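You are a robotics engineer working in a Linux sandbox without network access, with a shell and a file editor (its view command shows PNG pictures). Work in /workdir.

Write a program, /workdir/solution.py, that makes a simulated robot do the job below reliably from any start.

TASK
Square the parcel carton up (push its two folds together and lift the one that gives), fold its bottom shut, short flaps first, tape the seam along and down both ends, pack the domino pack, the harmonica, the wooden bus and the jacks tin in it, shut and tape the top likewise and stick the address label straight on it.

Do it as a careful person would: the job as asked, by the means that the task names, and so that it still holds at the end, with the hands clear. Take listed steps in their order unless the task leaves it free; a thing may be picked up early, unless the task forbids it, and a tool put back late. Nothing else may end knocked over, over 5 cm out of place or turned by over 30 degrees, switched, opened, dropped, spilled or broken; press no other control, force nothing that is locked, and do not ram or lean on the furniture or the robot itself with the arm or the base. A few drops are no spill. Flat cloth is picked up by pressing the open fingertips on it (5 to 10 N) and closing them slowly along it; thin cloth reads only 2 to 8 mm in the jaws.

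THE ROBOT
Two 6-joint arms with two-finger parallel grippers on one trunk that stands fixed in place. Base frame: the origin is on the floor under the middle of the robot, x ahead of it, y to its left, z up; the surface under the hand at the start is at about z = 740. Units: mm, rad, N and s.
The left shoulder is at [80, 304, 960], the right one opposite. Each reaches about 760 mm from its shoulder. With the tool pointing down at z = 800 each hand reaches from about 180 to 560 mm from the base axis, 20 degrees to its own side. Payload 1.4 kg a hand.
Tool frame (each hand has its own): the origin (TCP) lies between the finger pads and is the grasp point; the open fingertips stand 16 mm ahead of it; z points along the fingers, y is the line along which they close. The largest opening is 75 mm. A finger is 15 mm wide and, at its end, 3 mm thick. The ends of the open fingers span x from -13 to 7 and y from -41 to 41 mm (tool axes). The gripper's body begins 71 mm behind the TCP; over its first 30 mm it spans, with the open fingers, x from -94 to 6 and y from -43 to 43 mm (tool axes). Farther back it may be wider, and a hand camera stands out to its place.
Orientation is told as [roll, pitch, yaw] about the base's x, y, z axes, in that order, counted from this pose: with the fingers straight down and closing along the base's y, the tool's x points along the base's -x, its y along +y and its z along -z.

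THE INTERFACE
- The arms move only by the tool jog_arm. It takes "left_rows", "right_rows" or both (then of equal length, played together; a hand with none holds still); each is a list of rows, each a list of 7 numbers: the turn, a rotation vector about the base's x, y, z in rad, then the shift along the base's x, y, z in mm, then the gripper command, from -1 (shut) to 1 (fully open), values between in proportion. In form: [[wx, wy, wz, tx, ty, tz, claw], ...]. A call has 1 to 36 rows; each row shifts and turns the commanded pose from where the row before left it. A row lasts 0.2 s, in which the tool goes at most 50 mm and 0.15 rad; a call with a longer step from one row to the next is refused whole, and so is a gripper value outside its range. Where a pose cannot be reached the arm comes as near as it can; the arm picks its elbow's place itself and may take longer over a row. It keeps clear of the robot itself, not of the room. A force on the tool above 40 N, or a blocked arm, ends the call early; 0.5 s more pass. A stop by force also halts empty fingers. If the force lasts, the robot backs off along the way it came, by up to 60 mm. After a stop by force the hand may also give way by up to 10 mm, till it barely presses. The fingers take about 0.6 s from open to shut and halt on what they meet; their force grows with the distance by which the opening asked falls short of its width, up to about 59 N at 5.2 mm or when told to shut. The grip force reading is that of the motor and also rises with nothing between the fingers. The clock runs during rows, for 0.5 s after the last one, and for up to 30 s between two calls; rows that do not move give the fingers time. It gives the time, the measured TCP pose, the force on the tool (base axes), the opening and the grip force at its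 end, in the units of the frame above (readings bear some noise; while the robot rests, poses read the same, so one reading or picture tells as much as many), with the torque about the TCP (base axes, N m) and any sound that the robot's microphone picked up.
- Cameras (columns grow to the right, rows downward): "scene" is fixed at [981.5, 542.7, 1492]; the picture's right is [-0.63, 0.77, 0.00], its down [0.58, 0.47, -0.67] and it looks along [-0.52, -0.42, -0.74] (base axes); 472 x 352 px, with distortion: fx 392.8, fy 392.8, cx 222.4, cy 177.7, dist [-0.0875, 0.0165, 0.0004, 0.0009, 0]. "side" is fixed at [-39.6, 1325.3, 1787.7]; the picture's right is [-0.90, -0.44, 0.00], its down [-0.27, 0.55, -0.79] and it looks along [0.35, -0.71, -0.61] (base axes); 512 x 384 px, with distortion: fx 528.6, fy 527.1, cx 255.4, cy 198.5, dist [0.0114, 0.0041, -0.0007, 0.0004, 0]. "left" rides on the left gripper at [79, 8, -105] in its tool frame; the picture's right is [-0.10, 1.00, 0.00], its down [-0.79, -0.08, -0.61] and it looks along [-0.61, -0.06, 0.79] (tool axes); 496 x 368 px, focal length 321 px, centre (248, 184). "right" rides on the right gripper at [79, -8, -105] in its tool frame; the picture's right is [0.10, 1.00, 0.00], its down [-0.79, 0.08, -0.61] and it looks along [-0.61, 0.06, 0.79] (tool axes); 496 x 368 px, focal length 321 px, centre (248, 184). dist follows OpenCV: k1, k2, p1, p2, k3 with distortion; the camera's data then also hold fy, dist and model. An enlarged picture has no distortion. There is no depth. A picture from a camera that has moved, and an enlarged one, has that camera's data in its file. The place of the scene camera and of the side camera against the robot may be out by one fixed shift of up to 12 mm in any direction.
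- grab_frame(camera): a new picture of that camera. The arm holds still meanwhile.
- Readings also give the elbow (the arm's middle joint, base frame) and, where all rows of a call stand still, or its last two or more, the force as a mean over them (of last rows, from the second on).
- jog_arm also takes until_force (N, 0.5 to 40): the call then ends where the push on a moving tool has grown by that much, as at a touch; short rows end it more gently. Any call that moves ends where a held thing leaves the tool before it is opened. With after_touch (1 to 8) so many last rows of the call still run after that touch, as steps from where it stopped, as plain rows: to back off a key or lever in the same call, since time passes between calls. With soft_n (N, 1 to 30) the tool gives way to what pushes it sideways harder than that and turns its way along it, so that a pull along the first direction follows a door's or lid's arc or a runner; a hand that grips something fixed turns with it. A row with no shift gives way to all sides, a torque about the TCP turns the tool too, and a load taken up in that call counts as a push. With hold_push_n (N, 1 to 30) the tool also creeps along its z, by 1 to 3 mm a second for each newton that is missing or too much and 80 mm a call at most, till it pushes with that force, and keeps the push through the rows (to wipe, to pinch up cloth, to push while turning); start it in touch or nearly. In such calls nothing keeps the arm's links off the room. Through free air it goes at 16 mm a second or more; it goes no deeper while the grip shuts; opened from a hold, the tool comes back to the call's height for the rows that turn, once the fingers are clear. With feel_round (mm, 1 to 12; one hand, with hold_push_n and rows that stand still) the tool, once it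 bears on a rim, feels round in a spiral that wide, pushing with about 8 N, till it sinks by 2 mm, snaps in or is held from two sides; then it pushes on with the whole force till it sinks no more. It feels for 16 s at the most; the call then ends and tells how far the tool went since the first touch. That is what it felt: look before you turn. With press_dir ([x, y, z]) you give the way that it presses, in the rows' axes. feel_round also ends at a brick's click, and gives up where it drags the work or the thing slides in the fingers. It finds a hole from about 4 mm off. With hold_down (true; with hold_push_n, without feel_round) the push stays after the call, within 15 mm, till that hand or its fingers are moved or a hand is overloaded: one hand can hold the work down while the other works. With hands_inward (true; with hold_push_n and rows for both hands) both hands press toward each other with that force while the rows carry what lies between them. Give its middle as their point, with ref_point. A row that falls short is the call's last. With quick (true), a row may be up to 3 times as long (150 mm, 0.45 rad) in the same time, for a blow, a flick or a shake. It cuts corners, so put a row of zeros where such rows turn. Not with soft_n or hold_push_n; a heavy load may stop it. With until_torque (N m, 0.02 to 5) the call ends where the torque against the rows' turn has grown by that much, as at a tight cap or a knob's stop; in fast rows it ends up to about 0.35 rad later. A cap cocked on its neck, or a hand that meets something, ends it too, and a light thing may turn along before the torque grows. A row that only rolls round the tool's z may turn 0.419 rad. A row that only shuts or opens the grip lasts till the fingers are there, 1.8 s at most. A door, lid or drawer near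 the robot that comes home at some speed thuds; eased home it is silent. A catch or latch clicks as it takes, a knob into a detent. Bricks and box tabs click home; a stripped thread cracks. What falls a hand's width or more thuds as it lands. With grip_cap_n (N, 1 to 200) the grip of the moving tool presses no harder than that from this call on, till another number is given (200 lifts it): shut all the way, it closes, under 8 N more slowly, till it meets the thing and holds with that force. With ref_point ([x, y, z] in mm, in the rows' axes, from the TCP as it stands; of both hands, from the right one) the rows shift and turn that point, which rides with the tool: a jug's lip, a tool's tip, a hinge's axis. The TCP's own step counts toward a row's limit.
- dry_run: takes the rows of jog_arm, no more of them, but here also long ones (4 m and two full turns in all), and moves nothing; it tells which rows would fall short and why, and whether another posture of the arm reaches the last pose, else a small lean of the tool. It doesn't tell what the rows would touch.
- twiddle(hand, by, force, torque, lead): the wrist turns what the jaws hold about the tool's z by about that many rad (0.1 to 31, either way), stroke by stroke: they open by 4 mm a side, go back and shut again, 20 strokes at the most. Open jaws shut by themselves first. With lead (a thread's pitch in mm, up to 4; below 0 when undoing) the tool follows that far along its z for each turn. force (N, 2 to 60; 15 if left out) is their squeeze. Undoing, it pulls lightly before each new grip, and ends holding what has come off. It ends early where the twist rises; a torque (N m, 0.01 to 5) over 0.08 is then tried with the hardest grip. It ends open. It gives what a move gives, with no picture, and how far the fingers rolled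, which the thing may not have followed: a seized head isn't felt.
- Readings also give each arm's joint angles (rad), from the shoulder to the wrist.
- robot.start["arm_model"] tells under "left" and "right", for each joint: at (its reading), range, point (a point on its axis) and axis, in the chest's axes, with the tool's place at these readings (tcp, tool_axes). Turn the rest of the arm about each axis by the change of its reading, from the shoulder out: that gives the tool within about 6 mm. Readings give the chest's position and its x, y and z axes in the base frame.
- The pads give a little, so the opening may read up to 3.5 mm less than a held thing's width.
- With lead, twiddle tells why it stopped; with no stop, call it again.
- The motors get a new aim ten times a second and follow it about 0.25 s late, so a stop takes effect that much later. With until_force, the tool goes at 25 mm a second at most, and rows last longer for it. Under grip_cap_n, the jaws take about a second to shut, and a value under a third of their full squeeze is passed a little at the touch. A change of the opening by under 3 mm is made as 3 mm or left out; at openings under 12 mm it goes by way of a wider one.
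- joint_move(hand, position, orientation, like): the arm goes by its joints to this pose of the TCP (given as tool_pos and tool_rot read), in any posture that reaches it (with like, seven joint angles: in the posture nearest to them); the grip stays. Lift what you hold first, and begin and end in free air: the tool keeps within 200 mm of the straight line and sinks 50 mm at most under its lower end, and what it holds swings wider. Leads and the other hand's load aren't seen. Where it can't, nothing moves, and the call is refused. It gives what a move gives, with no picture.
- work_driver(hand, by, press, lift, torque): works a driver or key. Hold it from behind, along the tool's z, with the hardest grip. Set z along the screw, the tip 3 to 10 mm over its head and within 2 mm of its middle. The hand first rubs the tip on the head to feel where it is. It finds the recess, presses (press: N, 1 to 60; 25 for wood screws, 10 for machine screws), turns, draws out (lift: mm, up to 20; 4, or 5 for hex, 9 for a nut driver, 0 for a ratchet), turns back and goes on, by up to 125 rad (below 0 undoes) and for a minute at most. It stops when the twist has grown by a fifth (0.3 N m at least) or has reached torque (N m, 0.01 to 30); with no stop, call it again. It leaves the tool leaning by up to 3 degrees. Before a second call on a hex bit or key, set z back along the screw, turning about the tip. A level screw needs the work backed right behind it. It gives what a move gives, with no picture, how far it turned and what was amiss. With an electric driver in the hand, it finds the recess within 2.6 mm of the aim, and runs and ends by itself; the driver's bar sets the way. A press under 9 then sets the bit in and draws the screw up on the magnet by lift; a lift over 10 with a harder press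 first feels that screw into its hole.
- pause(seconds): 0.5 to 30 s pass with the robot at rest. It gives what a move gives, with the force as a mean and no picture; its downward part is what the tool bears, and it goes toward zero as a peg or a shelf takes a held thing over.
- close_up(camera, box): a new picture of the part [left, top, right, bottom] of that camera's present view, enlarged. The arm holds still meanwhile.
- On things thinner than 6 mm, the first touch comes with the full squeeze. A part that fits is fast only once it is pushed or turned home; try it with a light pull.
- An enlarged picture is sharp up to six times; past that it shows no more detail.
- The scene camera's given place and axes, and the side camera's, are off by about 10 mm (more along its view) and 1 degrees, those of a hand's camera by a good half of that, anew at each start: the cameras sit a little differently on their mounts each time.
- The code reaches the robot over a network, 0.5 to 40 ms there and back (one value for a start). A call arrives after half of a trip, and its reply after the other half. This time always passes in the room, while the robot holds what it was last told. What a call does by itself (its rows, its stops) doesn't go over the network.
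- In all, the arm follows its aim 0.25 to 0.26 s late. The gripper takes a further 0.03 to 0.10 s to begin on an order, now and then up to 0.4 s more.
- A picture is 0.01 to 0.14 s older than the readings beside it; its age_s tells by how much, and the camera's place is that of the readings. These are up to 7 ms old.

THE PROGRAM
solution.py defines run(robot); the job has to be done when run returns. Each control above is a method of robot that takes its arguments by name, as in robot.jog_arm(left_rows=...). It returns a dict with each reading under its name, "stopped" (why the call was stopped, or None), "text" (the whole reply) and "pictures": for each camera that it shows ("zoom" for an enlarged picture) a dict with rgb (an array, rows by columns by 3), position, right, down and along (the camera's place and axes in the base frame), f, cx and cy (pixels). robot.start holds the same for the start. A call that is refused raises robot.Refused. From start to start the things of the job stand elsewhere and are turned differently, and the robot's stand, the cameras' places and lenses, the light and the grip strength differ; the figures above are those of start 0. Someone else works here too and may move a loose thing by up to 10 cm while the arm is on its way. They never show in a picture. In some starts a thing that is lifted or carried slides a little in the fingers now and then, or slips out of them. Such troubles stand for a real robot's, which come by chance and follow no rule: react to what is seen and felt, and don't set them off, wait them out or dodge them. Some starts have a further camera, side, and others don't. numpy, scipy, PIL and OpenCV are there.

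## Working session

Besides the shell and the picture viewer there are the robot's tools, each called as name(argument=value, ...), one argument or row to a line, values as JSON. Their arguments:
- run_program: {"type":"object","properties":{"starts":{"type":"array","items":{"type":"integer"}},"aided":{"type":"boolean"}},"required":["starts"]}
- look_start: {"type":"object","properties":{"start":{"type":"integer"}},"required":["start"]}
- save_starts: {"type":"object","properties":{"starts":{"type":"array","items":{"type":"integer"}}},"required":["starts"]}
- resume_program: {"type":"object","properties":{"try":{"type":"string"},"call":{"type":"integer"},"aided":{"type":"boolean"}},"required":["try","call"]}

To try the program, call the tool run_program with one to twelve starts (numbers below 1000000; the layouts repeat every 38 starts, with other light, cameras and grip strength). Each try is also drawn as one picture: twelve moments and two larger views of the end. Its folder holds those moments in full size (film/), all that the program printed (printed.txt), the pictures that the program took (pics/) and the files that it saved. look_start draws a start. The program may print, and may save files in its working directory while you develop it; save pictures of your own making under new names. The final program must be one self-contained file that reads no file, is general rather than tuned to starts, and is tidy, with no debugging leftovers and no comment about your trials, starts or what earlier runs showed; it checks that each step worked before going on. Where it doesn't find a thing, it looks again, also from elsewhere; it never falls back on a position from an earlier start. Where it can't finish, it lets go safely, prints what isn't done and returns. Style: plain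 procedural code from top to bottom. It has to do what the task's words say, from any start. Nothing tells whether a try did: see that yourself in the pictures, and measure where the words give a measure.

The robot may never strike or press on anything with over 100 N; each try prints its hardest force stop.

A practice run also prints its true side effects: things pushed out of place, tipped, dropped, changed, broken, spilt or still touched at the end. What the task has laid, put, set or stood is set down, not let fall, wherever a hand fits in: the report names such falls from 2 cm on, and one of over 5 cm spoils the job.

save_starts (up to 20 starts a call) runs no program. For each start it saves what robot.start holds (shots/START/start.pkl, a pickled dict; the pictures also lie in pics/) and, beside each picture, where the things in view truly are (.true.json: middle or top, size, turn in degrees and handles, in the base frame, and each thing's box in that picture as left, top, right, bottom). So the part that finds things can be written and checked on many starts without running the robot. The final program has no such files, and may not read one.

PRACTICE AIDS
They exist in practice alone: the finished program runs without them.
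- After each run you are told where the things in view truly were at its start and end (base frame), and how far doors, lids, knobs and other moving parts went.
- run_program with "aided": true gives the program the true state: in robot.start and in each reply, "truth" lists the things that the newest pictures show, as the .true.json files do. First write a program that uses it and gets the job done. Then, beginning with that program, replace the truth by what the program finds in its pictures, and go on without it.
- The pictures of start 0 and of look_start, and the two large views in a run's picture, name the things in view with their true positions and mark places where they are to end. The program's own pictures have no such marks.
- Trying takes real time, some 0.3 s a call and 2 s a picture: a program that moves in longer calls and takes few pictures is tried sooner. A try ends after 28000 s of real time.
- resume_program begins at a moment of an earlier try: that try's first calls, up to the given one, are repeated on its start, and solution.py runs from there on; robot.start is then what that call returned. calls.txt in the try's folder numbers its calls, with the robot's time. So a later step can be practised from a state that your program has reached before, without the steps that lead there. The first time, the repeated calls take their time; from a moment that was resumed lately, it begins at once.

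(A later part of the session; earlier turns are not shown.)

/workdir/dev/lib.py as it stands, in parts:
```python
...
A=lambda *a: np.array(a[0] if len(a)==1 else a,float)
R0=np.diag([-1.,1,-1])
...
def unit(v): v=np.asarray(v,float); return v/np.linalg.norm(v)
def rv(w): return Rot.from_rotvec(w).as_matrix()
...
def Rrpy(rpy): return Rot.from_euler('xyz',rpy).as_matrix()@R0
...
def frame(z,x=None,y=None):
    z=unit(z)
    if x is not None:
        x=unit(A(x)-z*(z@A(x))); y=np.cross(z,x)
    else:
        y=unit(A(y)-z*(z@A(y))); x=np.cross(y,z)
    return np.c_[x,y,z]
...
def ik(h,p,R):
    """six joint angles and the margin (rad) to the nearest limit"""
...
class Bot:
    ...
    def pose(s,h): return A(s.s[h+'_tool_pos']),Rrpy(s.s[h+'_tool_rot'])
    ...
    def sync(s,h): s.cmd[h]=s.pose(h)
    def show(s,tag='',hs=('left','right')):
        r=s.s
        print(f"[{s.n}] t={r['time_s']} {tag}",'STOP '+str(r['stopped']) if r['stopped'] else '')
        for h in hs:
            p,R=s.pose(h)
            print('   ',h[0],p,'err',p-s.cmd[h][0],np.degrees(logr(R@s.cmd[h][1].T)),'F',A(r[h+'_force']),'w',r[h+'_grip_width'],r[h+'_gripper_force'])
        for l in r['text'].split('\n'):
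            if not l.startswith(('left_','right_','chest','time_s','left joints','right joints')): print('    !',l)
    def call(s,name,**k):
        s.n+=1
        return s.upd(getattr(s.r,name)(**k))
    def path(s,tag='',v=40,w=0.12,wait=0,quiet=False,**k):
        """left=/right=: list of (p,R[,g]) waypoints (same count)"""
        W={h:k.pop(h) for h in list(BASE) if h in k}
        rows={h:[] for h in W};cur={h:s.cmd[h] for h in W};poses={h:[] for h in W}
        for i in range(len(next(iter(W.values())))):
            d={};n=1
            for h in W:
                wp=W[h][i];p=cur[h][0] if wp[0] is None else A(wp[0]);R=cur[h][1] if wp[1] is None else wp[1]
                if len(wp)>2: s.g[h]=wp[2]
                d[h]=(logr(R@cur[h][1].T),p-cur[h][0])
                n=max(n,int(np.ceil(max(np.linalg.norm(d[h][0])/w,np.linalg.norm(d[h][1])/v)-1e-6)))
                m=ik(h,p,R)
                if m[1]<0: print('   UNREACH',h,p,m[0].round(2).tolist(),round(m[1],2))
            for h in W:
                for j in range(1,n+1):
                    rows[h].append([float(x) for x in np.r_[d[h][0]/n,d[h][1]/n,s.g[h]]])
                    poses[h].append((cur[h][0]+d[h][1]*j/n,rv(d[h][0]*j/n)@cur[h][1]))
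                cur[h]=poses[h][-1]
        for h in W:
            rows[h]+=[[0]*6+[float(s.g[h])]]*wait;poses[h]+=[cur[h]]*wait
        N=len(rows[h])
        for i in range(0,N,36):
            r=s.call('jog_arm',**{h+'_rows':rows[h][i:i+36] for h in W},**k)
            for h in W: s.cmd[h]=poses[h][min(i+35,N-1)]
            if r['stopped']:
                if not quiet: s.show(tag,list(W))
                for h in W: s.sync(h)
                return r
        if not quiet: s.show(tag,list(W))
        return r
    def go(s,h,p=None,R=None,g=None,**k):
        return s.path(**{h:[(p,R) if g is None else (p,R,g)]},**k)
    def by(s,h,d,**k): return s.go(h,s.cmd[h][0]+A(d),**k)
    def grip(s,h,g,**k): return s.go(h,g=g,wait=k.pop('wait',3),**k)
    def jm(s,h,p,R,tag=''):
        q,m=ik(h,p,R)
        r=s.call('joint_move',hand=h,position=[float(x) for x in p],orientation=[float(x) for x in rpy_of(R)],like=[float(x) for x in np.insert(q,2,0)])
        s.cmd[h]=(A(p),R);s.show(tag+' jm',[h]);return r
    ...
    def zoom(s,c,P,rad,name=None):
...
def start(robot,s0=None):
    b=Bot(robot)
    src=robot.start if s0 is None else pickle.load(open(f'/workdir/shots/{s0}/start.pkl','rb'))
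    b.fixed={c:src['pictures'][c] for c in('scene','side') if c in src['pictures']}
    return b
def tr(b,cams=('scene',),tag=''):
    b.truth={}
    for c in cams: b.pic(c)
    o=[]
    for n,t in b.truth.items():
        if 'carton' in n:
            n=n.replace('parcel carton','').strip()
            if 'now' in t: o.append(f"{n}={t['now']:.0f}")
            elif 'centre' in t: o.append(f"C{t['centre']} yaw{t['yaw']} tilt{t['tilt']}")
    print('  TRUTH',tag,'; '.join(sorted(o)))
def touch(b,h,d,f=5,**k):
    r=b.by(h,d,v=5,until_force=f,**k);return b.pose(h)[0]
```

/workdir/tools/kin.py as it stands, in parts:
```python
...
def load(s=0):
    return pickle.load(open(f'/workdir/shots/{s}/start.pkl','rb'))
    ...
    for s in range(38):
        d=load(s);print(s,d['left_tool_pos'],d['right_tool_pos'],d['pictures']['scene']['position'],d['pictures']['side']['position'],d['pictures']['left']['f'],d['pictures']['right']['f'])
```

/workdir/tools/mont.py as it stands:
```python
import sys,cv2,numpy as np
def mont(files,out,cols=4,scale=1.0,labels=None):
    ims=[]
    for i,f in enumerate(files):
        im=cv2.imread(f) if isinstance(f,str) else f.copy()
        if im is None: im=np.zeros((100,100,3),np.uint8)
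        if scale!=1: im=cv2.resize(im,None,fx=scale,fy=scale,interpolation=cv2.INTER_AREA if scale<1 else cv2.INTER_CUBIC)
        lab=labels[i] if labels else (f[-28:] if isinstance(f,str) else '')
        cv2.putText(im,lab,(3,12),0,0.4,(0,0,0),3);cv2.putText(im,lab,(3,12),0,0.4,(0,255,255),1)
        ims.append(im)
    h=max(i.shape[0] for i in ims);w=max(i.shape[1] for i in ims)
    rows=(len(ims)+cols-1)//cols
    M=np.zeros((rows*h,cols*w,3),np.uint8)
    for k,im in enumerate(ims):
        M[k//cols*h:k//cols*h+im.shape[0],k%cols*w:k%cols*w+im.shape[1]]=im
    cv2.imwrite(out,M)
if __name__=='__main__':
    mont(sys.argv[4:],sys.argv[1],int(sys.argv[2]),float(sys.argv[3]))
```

View /workdir/v/a.png

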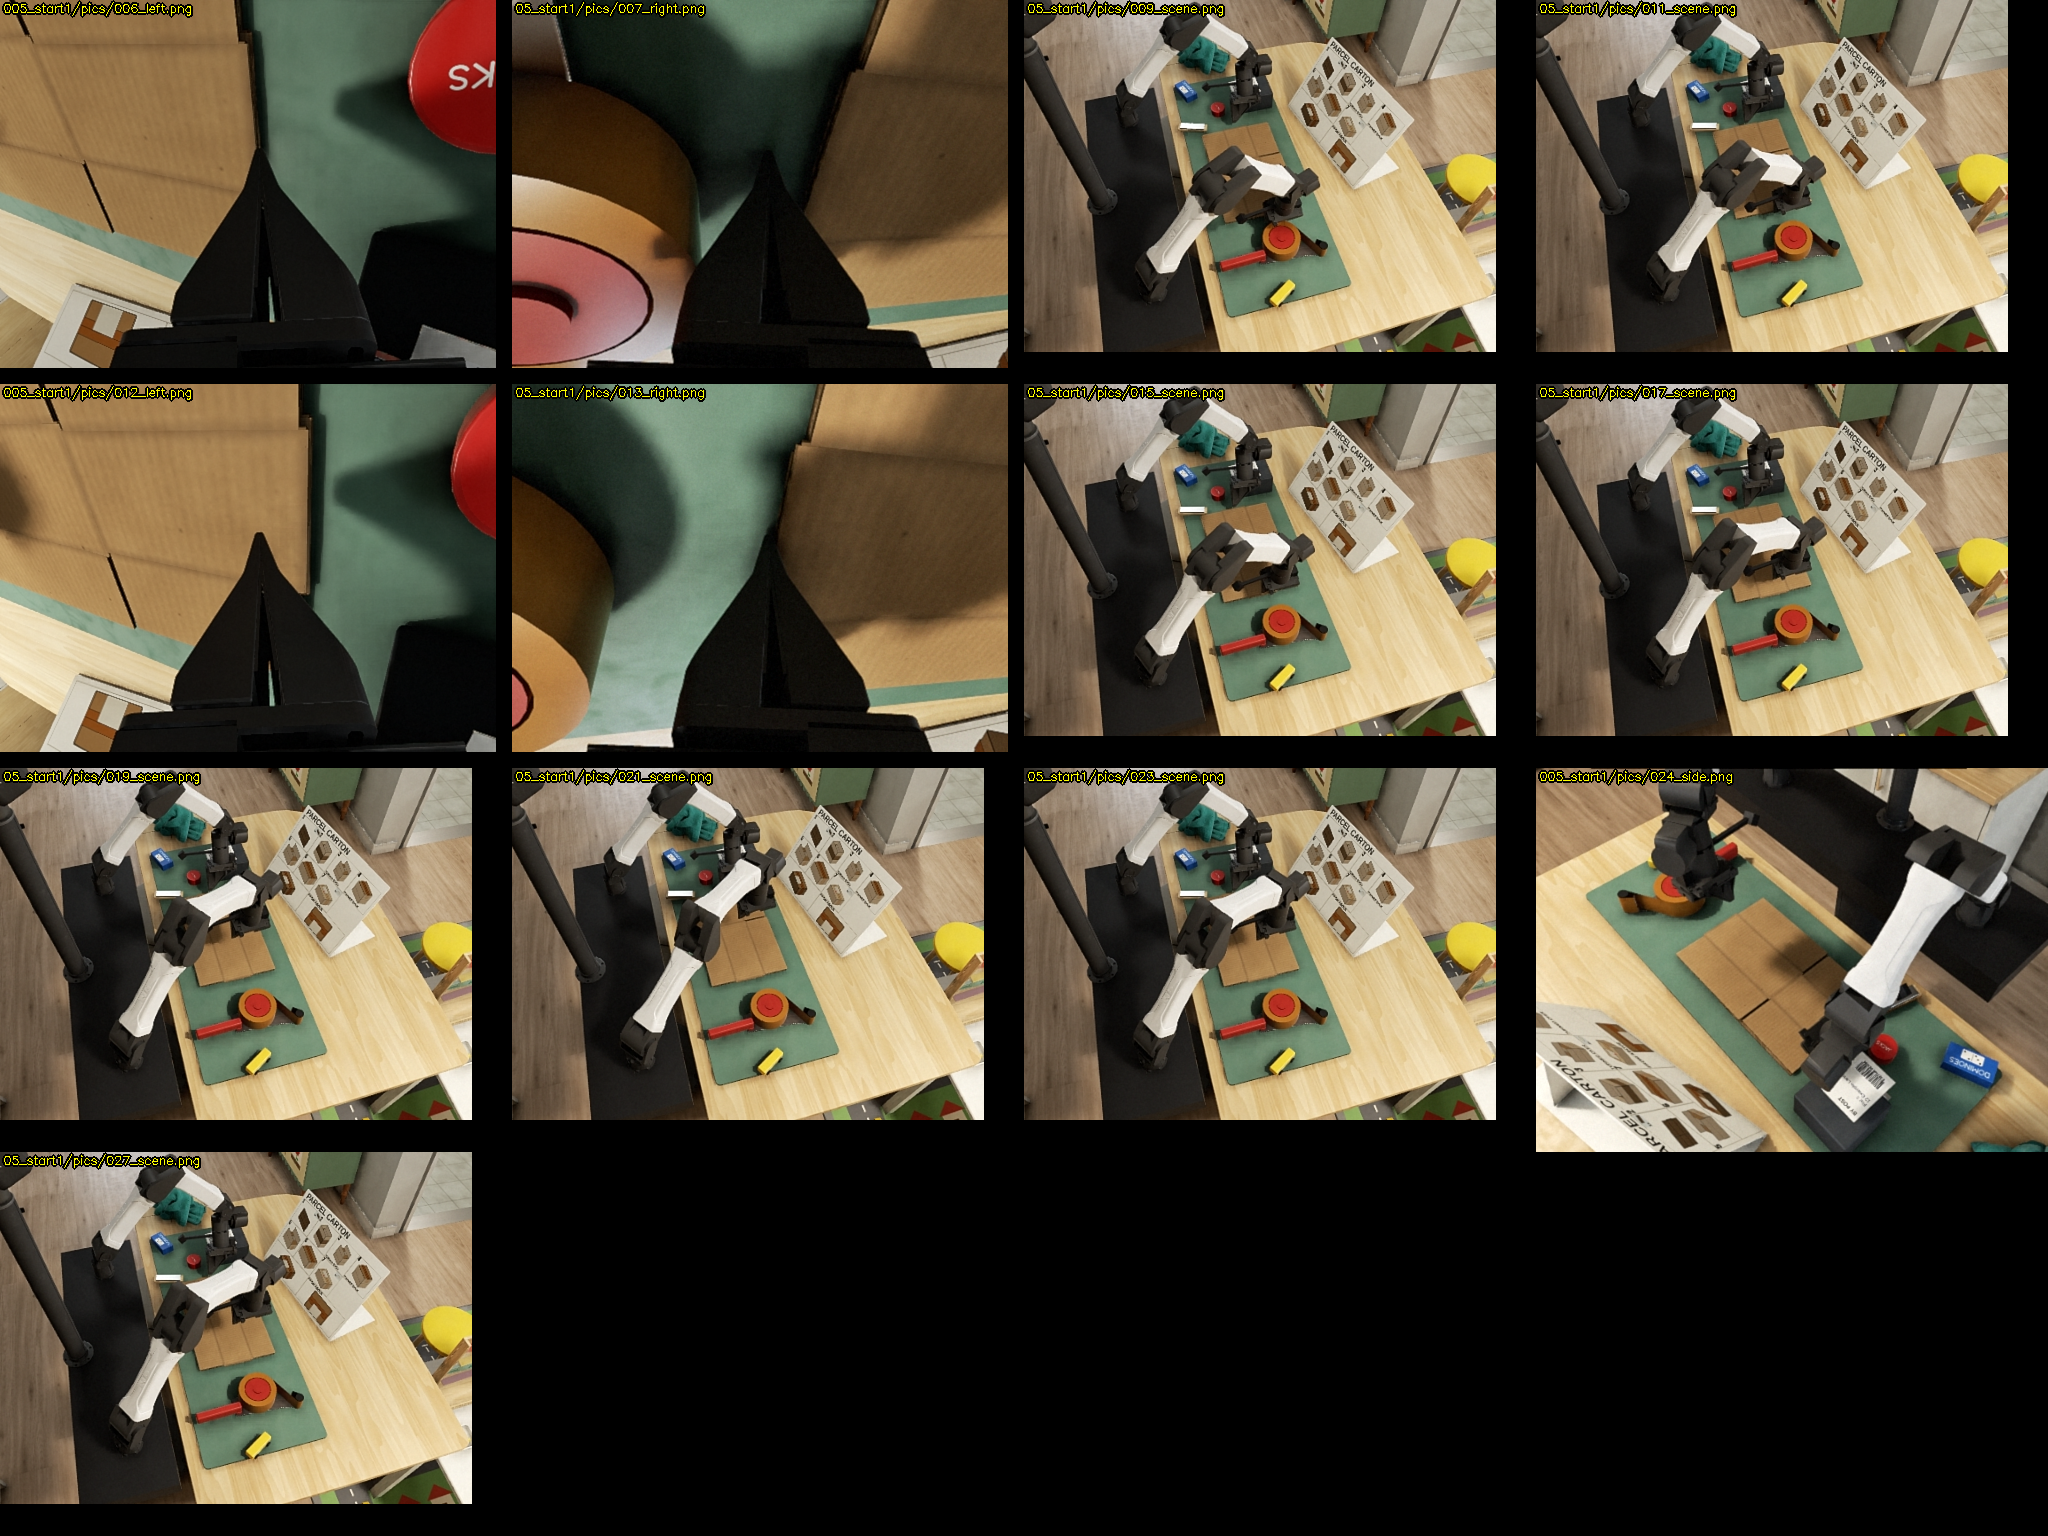

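```bash
cd /workdir; cat > solution.py <<'E'
import sys;sys.path.insert(0,'/workdir/dev')
from lib import *
def run(robot):
    b=start(robot)
    b.go('left',[250,450,1000],R0,quiet=True)
    c=b.fixed['side']['position']
    P=A(450,-100,950)
    v=unit(P-c)
    opts={'x':frame(np.cross(v,Z)*np.sign(np.cross(v,Z)[0])*0.8-0.6*unit(Z-v*(v@Z)),x=v)}
    best={}
    for nm in ('x','-x','y','-y','z'):
        bb=(-9,)
        for a in np.radians(np.arange(0,360,5)):
            u=rv(v*a)@unit(np.cross(v,Z))
            R={'x':frame(u,x=v),'-x':frame(u,x=-v),'y':frame(u,y=v),'-y':frame(u,y=-v),'z':frame(-v,x=u)}[nm]
            p=P+R[:,2]*70+(A(0,0,200) if nm=='z' else 0)
            m=ik('right',p,R)[1]
            if m>bb[0]: bb=(m,p,R)
        print(nm,bb[0])
        if bb[0]>0.02:
            try:
                b.jm('right',bb[1],bb[2]);p,R=b.pose('right')
                b.zoom('side',p+R@A(-15,0,-80),125,'h'+nm)
                if nm=='x':
                    b.grip('right',-1,quiet=True);b.zoom('side',p+R@A(-15,0,-80),125,'hxc');b.grip('right',1,quiet=True)
            except robot.Refused as e: print(e)
E
cat > tools/grid.py <<'E'
import sys;sys.path.insert(0,'/workdir/dev');sys.path.insert(0,'/workdir/tools')
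from lib import *
from mont import mont
import glob
R_=sys.argv[1];ims=[];labs=[]
for f in sorted(glob.glob(R_+'/h*.pkl')):
    p,T,l,s=pickle.load(open(f,'rb'))
    t=A(s['right_tool_pos']);R=Rrpy(s['right_tool_rot'])
    nm=f.split('/')[-1][1:-4]
    a,b_=((1,2) if 'x' in nm else (0,2) if 'y' in nm else (0,1))
    k=2.0;u=(np.arange(600)-300)/k;v=(np.arange(600)-(500 if b_==2 else 300))/k
    U,V=np.meshgrid(u,v);P=t+U[...,None]*R[:,a]+V[...,None]*R[:,b_]-p['position']
    z=P@p['along'];im=cv2.remap(p['rgb'][:,:,::-1],(p['cx']+p['f']*(P@p['right'])/z).astype('f4'),(p['cy']+p['f']*(P@p['down'])/z).astype('f4'),cv2.INTER_CUBIC)
    im=(255*(im/255.)**0.5).astype('u1').copy()
    for i in range(0,600,100):
        cv2.line(im,(i,0),(i,599),(0,0,255),1);cv2.line(im,(0,i),(599,i),(0,0,255),1)
        cv2.putText(im,'%d'%u[i],(i+2,595),0,.4,(255,0,0));cv2.putText(im,'%d'%v[i],(2,i+12),0,.4,(255,0,0))
    ims.append(im);labs.append('      '+nm)
mont(ims,'/workdir/v/a.png',3,1,labs)
E
```

```text
(no output)
```

run_program(
  starts=[10],
  aided=true,
)

```text
start 10: the program ran to its end; ended at 12 s after 12 calls; force stops 0; side effects: none; picture: runs/006_start10/film.png
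truly, at the start (base frame, mm): parcel carton middle [469.0, 159.0, 751.0], turned -91.0 degrees; domino pack middle [303.0, 492.0, 763.0], turned 61.0 degrees; parcel carton inside top [429.0, 159.0, 827.0], turned -91.0 degrees; harmonica middle [391.0, 325.0, 759.0], turned 157.0 degrees; wooden bus middle [463.0, -359.0, 764.0], turned -174.0 degrees; jacks tin middle [430.0, 410.0, 763.0], turned -53.0 degrees; address label middle [541.0, 392.0, 824.0], turned -91.0 degrees; parcel carton back bottom flap middle [382.0, 10.0, 760.0], turned to 0.0 degrees (shut 90.0, open 0.0); parcel carton left bottom flap middle [389.0, 195.0, 757.0], turned to 0.0 degrees (shut 90.0, open 0.0); parcel carton front bottom flap middle [385.0, 160.0, 751.0], turned to 0.0 degrees (shut 90.0, open 0.0); parcel carton back wall middle [466.0, 9.0, 760.0], turned to 178.0 degrees (shut 90.0, open 0.0); parcel carton left wall middle [469.0, 194.0, 757.0], turned to 2.0 degrees (shut 90.0, open 0.0); packing board middle [467.0, 84.0, 744.0], turned -91.0 degrees; label feeder middle [574.0, 391.0, 786.0], turned -91.0 degrees; parcel carton left top flap middle [549.0, 192.0, 757.0], turned to 0.0 degrees (shut 90.0, open 0.0); parcel carton back top flap middle [550.0, 7.0, 760.0], turned to 0.0 degrees (shut 90.0, open 0.0)
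truly, at the end (base frame, mm): parcel carton middle [469.0, 159.0, 751.0], turned -91.0 degrees; domino pack middle [303.0, 492.0, 763.0], turned 61.0 degrees; parcel carton inside top [429.0, 159.0, 827.0], turned -91.0 degrees; harmonica middle [391.0, 325.0, 759.0], turned 157.0 degrees; wooden bus middle [463.0, -359.0, 764.0], turned -174.0 degrees; jacks tin middle [430.0, 410.0, 763.0], turned -53.0 degrees; address label middle [541.0, 392.0, 824.0], turned -91.0 degrees; parcel carton back wall middle [466.0, 9.0, 760.0], turned to 178.0 degrees (shut 90.0, open 0.0); parcel carton back top flap middle [550.0, 7.0, 760.0], turned to 0.0 degrees (shut 90.0, open 0.0); parcel carton back bottom flap middle [382.0, 10.0, 760.0], turned to 0.0 degrees (shut 90.0, open 0.0); packing board middle [467.0, 84.0, 744.0], turned -91.0 degrees; red tape gun middle [445.0, -217.0, 778.0], turned 1.0 degrees; parcel carton front top flap middle [553.0, 157.0, 751.0], turned to 0.0 degrees (shut 90.0, open 0.0); parcel carton front bottom flap middle [385.0, 160.0, 751.0], turned to 0.0 degrees (shut 90.0, open 0.0); parcel carton left wall middle [469.0, 194.0, 757.0], turned to 2.0 degrees (shut 90.0, open 0.0); parcel carton left top flap middle [549.0, 192.0, 757.0], turned to 0.0 degrees (shut 90.0, open 0.0)
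truly, parts that move: parcel carton back bottom flap turns from 90 (shut) to 0 (open) degrees: 0 at the start, 0 to 0 on the way, 0 at the end; parcel carton left bottom flap turns from 90 (shut) to 0 (open) degrees: 0 at the start, 0 to 0 on the way, 0 at the end; parcel carton front bottom flap turns from 90 (shut) to 0 (open) degrees: 0 at the start, 0 to 0 on the way, 0 at the end; parcel carton back wall turns from 90 (shut) to 0 (open) degrees: 178 at the start, 178 to 178 on the way, 178 at the end; parcel carton left wall turns from 90 (shut) to 0 (open) degrees: 2 at the start, 2 to 2 on the way, 2 at the end; parcel carton left top flap turns from 90 (shut) to 0 (open) degrees: 0 at the start, 0 to 0 on the way, 0 at the end; parcel carton back top flap turns from 90 (shut) to 0 (open) degrees: 0 at the start, 0 to 0 on the way, 0 at the end; parcel carton front top flap turns from 90 (shut) to 0 (open) degrees: 0 at the start, 0 to 0 on the way, 0 at the end
x 0.752384770755002
[2] t=2.8  jm 
    r [479.3 -38.2 935.9] err [ 1.3 -1.1 -1.7] [-0.3  0.5 -0.5] F [ 0.5  0.1 -0.3] w 75.1 0.1
-x 0.3080378800591358
[7] t=7.9  jm 
    r [431.4 -37.4 926. ] err [ 0.  -0.7 -0.7] [-0.5 -0.2  0.1] F [ 1.9 -0.9  0.2] w 74.5 0.0
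y 0.1157511413541108
[9] t=9.8  jm 
    r [501.8 -52.2 946.7] err [ 0.1  0.7 -1.1] [0.1 0.4 0. ] F [1.  0.3 0.8] w 74.5 0.1
-y 0.6534709360954158
[11] t=11.6  jm 
    r [483.3 -39.  938.6] err [-0.   0.4 -0.9] [-0.1 -0.3  0.1] F [ 2.2  0.6 -1.4] w 74.5 0.2
z -0.7202718598505164
```

```bash
cd /workdir; R=$(ls -d runs/* | tail -1); python3 tools/grid.py $R
```

```text
(no output)
```

View /workdir/v/a.png

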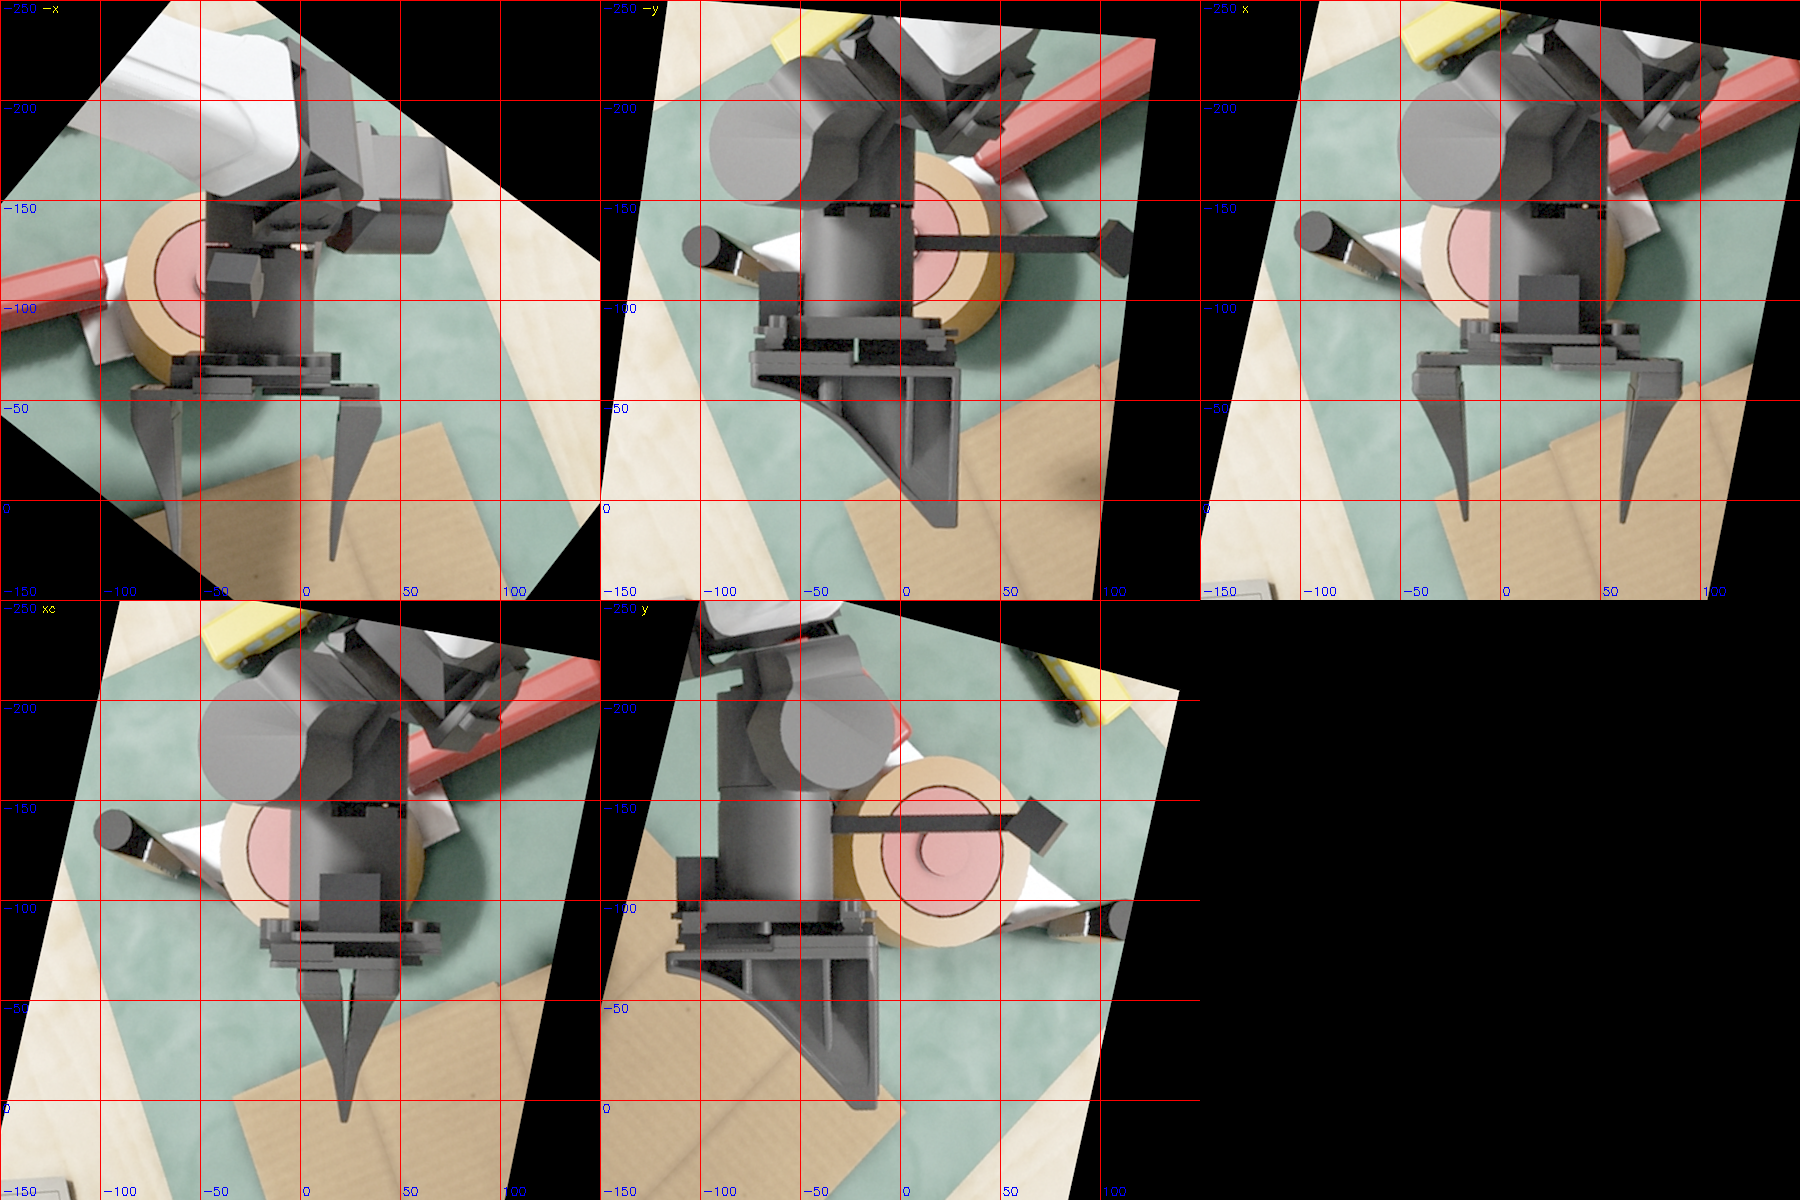

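```bash
cd /workdir
cat > solution.py <<'E'
import sys;sys.path.insert(0,'/workdir/dev')
from lib import *
def run(robot):
    b=start(robot)
    b.go('left',[300,330,960],R0,quiet=True)
    RP=Rrpy([0,-0.2,0])
    b.path(right=[([455,30,850],RP,1),([455,30,790],RP)],quiet=True)
    p=touch(b,'right',[0,0,-40])
    b.by('right',[-55,-10,0],v=10);tr(b)
    b.by('right',[0,0,100],quiet=True)
    c=A(b.truth['parcel carton']['centre']);x=c[0]-25;yl=c[1]+110;yr=yl-370
    RL=Rrpy([-0.6,0,0]);RR=Rrpy([0.2,0,0])
    b.path(left=[([x,yl+20,880],RL,-1),([x,yl+20,780],RL)],right=[([x,yr-20,880],RR,-1),([x,yr-20,785],RR)],quiet=True)
    pl=touch(b,'left',[0,0,-40]);pr=touch(b,'right',[0,0,-40])
    b.path(left=[(pl+[0,0,1],RL)],right=[(pr+[0,0,2],RR)],quiet=True)
    b.go('left',[x,yl+12,pl[2]+1],v=5)
    p=touch(b,'right',[0,40,0],8)
    tr(b)
    for a0,a1 in((0,10),(10,30),(30,60),(60,85)):
        b.path(right=[(p+[0,4+150*(1-np.cos(a)),150*np.sin(a)-a*8],RR) for a in np.radians(np.linspace(a0,a1,6)[1:])],v=10)
        tr(b)
    b.by('right',[0,-80,0],v=10);tr(b,('scene','side'))
    b.call('pause',seconds=10);tr(b)
E
cat > tools/last.sh <<'E'
#!/bin/bash
# montage of the last run's pictures: last.sh cols scale [pattern]
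cd /workdir; R=$(ls -d runs/* | sort -V | tail -1)
python3 tools/mont.py v/a.png $1 $2 $(ls $R/pics/*.png | grep -v '/000_' | grep -E "${3:-.}")
E
chmod +x tools/last.sh
```

```text
(no output)
```

run_program(
  starts=[30],
  aided=true,
)

```text
start 30: the program ran to its end; ended at 37 s after 26 calls; force stops 0; side effects: none; picture: runs/007_start30/film.png
truly, at the start (base frame, mm): parcel carton middle [455.0, 105.0, 751.0], turned -90.0 degrees; domino pack middle [321.0, 433.0, 763.0], turned -67.0 degrees; parcel carton inside top [415.0, 105.0, 827.0], turned -90.0 degrees; harmonica middle [335.0, 315.0, 759.0], turned -93.0 degrees; wooden bus middle [419.0, -409.0, 764.0], turned 57.0 degrees; jacks tin middle [406.0, 328.0, 763.0], turned -79.0 degrees; address label middle [523.0, 340.0, 824.0], turned -90.0 degrees; parcel carton back bottom flap middle [371.0, -45.0, 760.0], turned to 0.0 degrees (shut 90.0, open 0.0); parcel carton right bottom flap middle [375.0, -80.0, 753.0], turned to -0.0 degrees (shut 90.0, open 0.0); parcel carton front bottom flap middle [371.0, 105.0, 751.0], turned to 0.0 degrees (shut 90.0, open 0.0); parcel carton back wall middle [455.0, -45.0, 760.0], turned to 178.0 degrees (shut 90.0, open 0.0); parcel carton left bottom flap middle [375.0, 140.0, 757.0], turned to 0.0 degrees (shut 90.0, open 0.0); parcel carton right wall middle [455.0, -80.0, 753.0], turned to 2.0 degrees (shut 90.0, open 0.0); packing board middle [455.0, 30.0, 744.0], turned -90.0 degrees; parcel carton left wall middle [455.0, 140.0, 757.0], turned to 2.0 degrees (shut 90.0, open 0.0); parcel carton back top flap middle [539.0, -45.0, 760.0], turned to 0.0 degrees (shut 90.0, open 0.0)
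truly, at the end (base frame, mm): parcel carton middle [440.0, 122.0, 751.0], turned -94.0 degrees; domino pack middle [321.0, 433.0, 763.0], turned -68.0 degrees; parcel carton inside top [400.0, 124.0, 827.0], turned -94.0 degrees; harmonica middle [335.0, 315.0, 759.0], turned -93.0 degrees; wooden bus middle [419.0, -409.0, 764.0], turned 57.0 degrees; jacks tin middle [406.0, 328.0, 763.0], turned -79.0 degrees; address label middle [523.0, 340.0, 824.0], turned -90.0 degrees; parcel carton left wall middle [442.0, 157.0, 757.0], turned to 2.0 degrees (shut 90.0, open 0.0); parcel carton left bottom flap middle [362.0, 162.0, 757.0], turned to 0.0 degrees (shut 90.0, open 0.0); parcel carton front bottom flap middle [356.0, 127.0, 751.0], turned to 0.0 degrees (shut 90.0, open 0.0); parcel carton left top flap middle [522.0, 151.0, 757.0], turned to 0.0 degrees (shut 90.0, open 0.0); parcel carton right wall middle [427.0, -63.0, 753.0], turned to 2.0 degrees (shut 90.0, open 0.0); parcel carton back wall middle [430.0, -28.0, 760.0], turned to 178.0 degrees (shut 90.0, open 0.0); parcel carton front top flap middle [523.0, 116.0, 751.0], turned to 0.0 degrees (shut 90.0, open 0.0); parcel carton right bottom flap middle [348.0, -58.0, 753.0], turned to -0.0 degrees (shut 90.0, open 0.0); parcel carton back bottom flap middle [346.0, -22.0, 760.0], turned to 0.0 degrees (shut 90.0, open 0.0)
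truly, parts that move: parcel carton back bottom flap turns from 90 (shut) to 0 (open) degrees: 0 at the start, 0 to 0 on the way, 0 at the end; parcel carton right bottom flap turns from 90 (shut) to 0 (open) degrees: -0 at the start, -0 to -0 on the way, -0 at the end; parcel carton front bottom flap turns from 90 (shut) to 0 (open) degrees: 0 at the start, 0 to 0 on the way, 0 at the end; parcel carton back wall turns from 90 (shut) to 0 (open) degrees: 178 at the start, 178 to 178 on the way, 178 at the end; parcel carton left bottom flap turns from 90 (shut) to 0 (open) degrees: 0 at the start, 0 to 0 on the way, 0 at the end; parcel carton right wall turns from 90 (shut) to 0 (open) degrees: 2 at the start, 2 to 2 on the way, 2 at the end; parcel carton left wall turns from 90 (shut) to 0 (open) degrees: 2 at the start, 2 to 2 on the way, 2 at the end; parcel carton back top flap turns from 90 (shut) to 0 (open) degrees: 0 at the start, 0 to 0 on the way, 0 at the end
as asked; the commanded pose now lies on the row's line, as far along as the tool got
    r [ 413.4 -181.8  764.6] err [ 0.4  0.2 19.6] [-0.6 -0.3  0.1] F [ 1.6 -0.5  1.1] w 0.0 40.3
    ! stopped in row 6 (right hand): the force on the tool changed by as much as was asked; the commanded pose now lies on the row's line, as far along as the tool got
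[11] t=14.2  
    l [412.8 220.7 790.1] err [-0.2  0.7 -0.4] [ 0.  0. -0.] F [-2.5 -0.5 -0.8] w 0.0 40.6
[12] t=16.4  
    r [ 412.5 -144.7  767. ] err [-0.9 -2.9  0.4] [-0.3  0.   0. ] F [-1.6 -1.6 -0.2] w 0.0 39.8
  TRUTH  C[440.0, 120.0, 751.0] yaw-94.0 tilt0; back wall=178; front bottom flap=0; left bottom flap=0; left top flap=0; left wall=2; right bottom flap=-0; right top flap=-0; right wall=2
[14] t=17.9  
    r [ 412.  -141.1  788.6] err [-0.5 -2.7 -3.1] [-0.3  0.1  0. ] F [ 1.2  1.2 -1.3] w 0.0 40.7
  TRUTH  C[440.0, 122.0, 751.0] yaw-94.0 tilt0; back wall=178; front bottom flap=0; left bottom flap=0; left top flap=0; left wall=2; right bottom flap=-0; right top flap=-0; right wall=2
[16] t=19.4  
    r [ 411.7 -123.3  835.5] err [-0.8 -2.7 -2.3] [-0.2  0.1  0. ] F [ 0.8  0.4 -2. ] w 0.0 40.1
  TRUTH  C[440.0, 122.0, 751.0] yaw-94.0 tilt0; back bottom flap=0; back wall=178; front bottom flap=0; left bottom flap=0; left top flap=0; left wall=2; right bottom flap=-0; right top flap=-0; right wall=2
[18] t=21.9  
    r [412.3 -66.6 888.9] err [-0.2 -0.9  0.4] [ 0.2 -0.1  0. ] F [-2.7 -1.4 -0.4] w 0.0 39.6
  TRUTH  C[440.0, 122.0, 751.0] yaw-94.0 tilt0; back bottom flap=0; back wall=178; front bottom flap=0; front top flap=0; left bottom flap=0; left top flap=0; left wall=2; right bottom flap=-0; right wall=2
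[20] t=24.5  
    r [411.8  -4.1 905.4] err [-0.7 -0.3  0.8] [ 0.2 -0.   0. ] F [-3.4 -1.7  0.3] w 0.0 40.5
  TRUTH  C[440.0, 122.0, 751.0] yaw-94.0 tilt0; back bottom flap=0; back wall=178; front bottom flap=0; front top flap=0; left bottom flap=0; left top flap=0; left wall=2; right wall=2
[22] t=26.6  
    r [408.2 -84.9 903.7] err [-4.3 -1.1 -0.9] [-0.6  0.3 -0.4] F [3.7 1.6 0.2] w 0.0 40.1
  TRUTH  C[440.0, 122.0, 751.0] yaw-94.0 tilt0; back bottom flap=0; back wall=178; front bottom flap=0; front top flap=0; left bottom flap=0; left top flap=0; left wall=2; right bottom flap=-0; right wall=2
  TRUTH  C[440.0, 122.0, 751.0] yaw-94.0 tilt0; back bottom flap=0; back wall=178; front bottom flap=0; front top flap=0; left bottom flap=0; left top flap=0; left wall=2; right bottom flap=-0; right wall=2
```

```bash
cd /workdir; tools/last.sh 3 1
```

```text
(no output)
```

View /workdir/v/a.png

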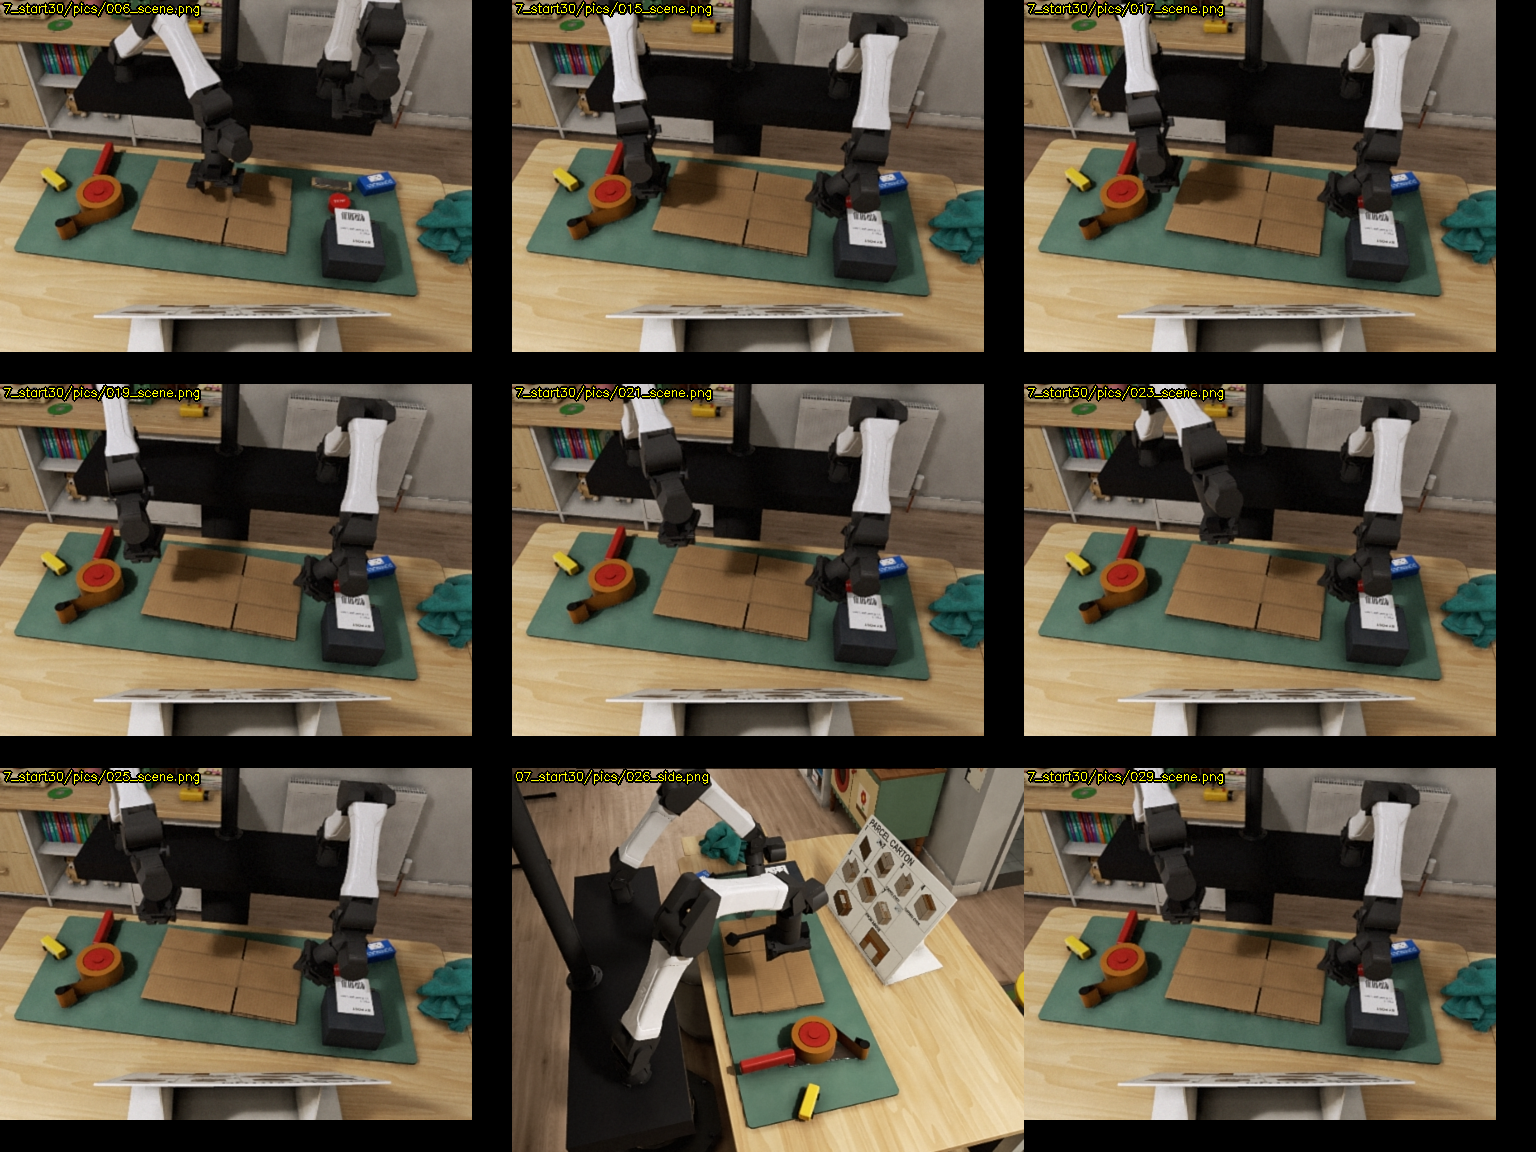

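```bash
cd /workdir; python3 - <<'E'
s=open('dev/lib.py').read()
s=s.replace("""                for h in W: s.sync(h)
                return r""","""                for h in W: s.sync(h)
                return r""")
s=s.replace("print('    !',l)","print('    !',l[:130])")
s=s.replace("""            if 'now' in t: o.append(f"{n}={t['now']:.0f}")""","""            if 'now' in t: o.append(''.join(w[0] for w in n.replace('back','K').split())+f"={t['now']:.0f}")""")
open('dev/lib.py','w').write(s)
E
cat > solution.py <<'E'
import sys;sys.path.insert(0,'/workdir/dev')
from lib import *
def run(robot):
    b=start(robot)
    c=A(b.truth['parcel carton']['centre']);x=c[0]-20;yl=c[1]+110;yr=yl-370
    RL=rv(X*-0.5)@Rrpy([0,-0.6,0]);RR=rv(X*0.15)@Rrpy([0,-0.5,0])
    b.path(left=[([x,yl+15,880],RL,-1),([x,yl+15,780],RL)],right=[([x,yr-20,880],RR,-1),([x,yr-20,785],RR)],quiet=True)
    pl=touch(b,'left',[0,0,-40]);pr=touch(b,'right',[0,0,-40])
    b.path(left=[(pl+[0,0,1],RL)],right=[(pr+[0,0,2],RR)],quiet=True)
    p=touch(b,'right',[0,50,0],8)
    tr(b)
    for a0,a1 in((0,10),(10,30),(30,60),(60,85)):
        b.path(right=[(p+[0,4+150*(1-np.cos(a)),150*np.sin(a)-a*8],RR) for a in np.radians(np.linspace(a0,a1,6)[1:])],v=10)
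        tr(b)
    b.by('right',[0,-80,0],v=10);tr(b,('scene','side'))
    b.call('pause',seconds=10);tr(b)
E
```

```text
(no output)
```

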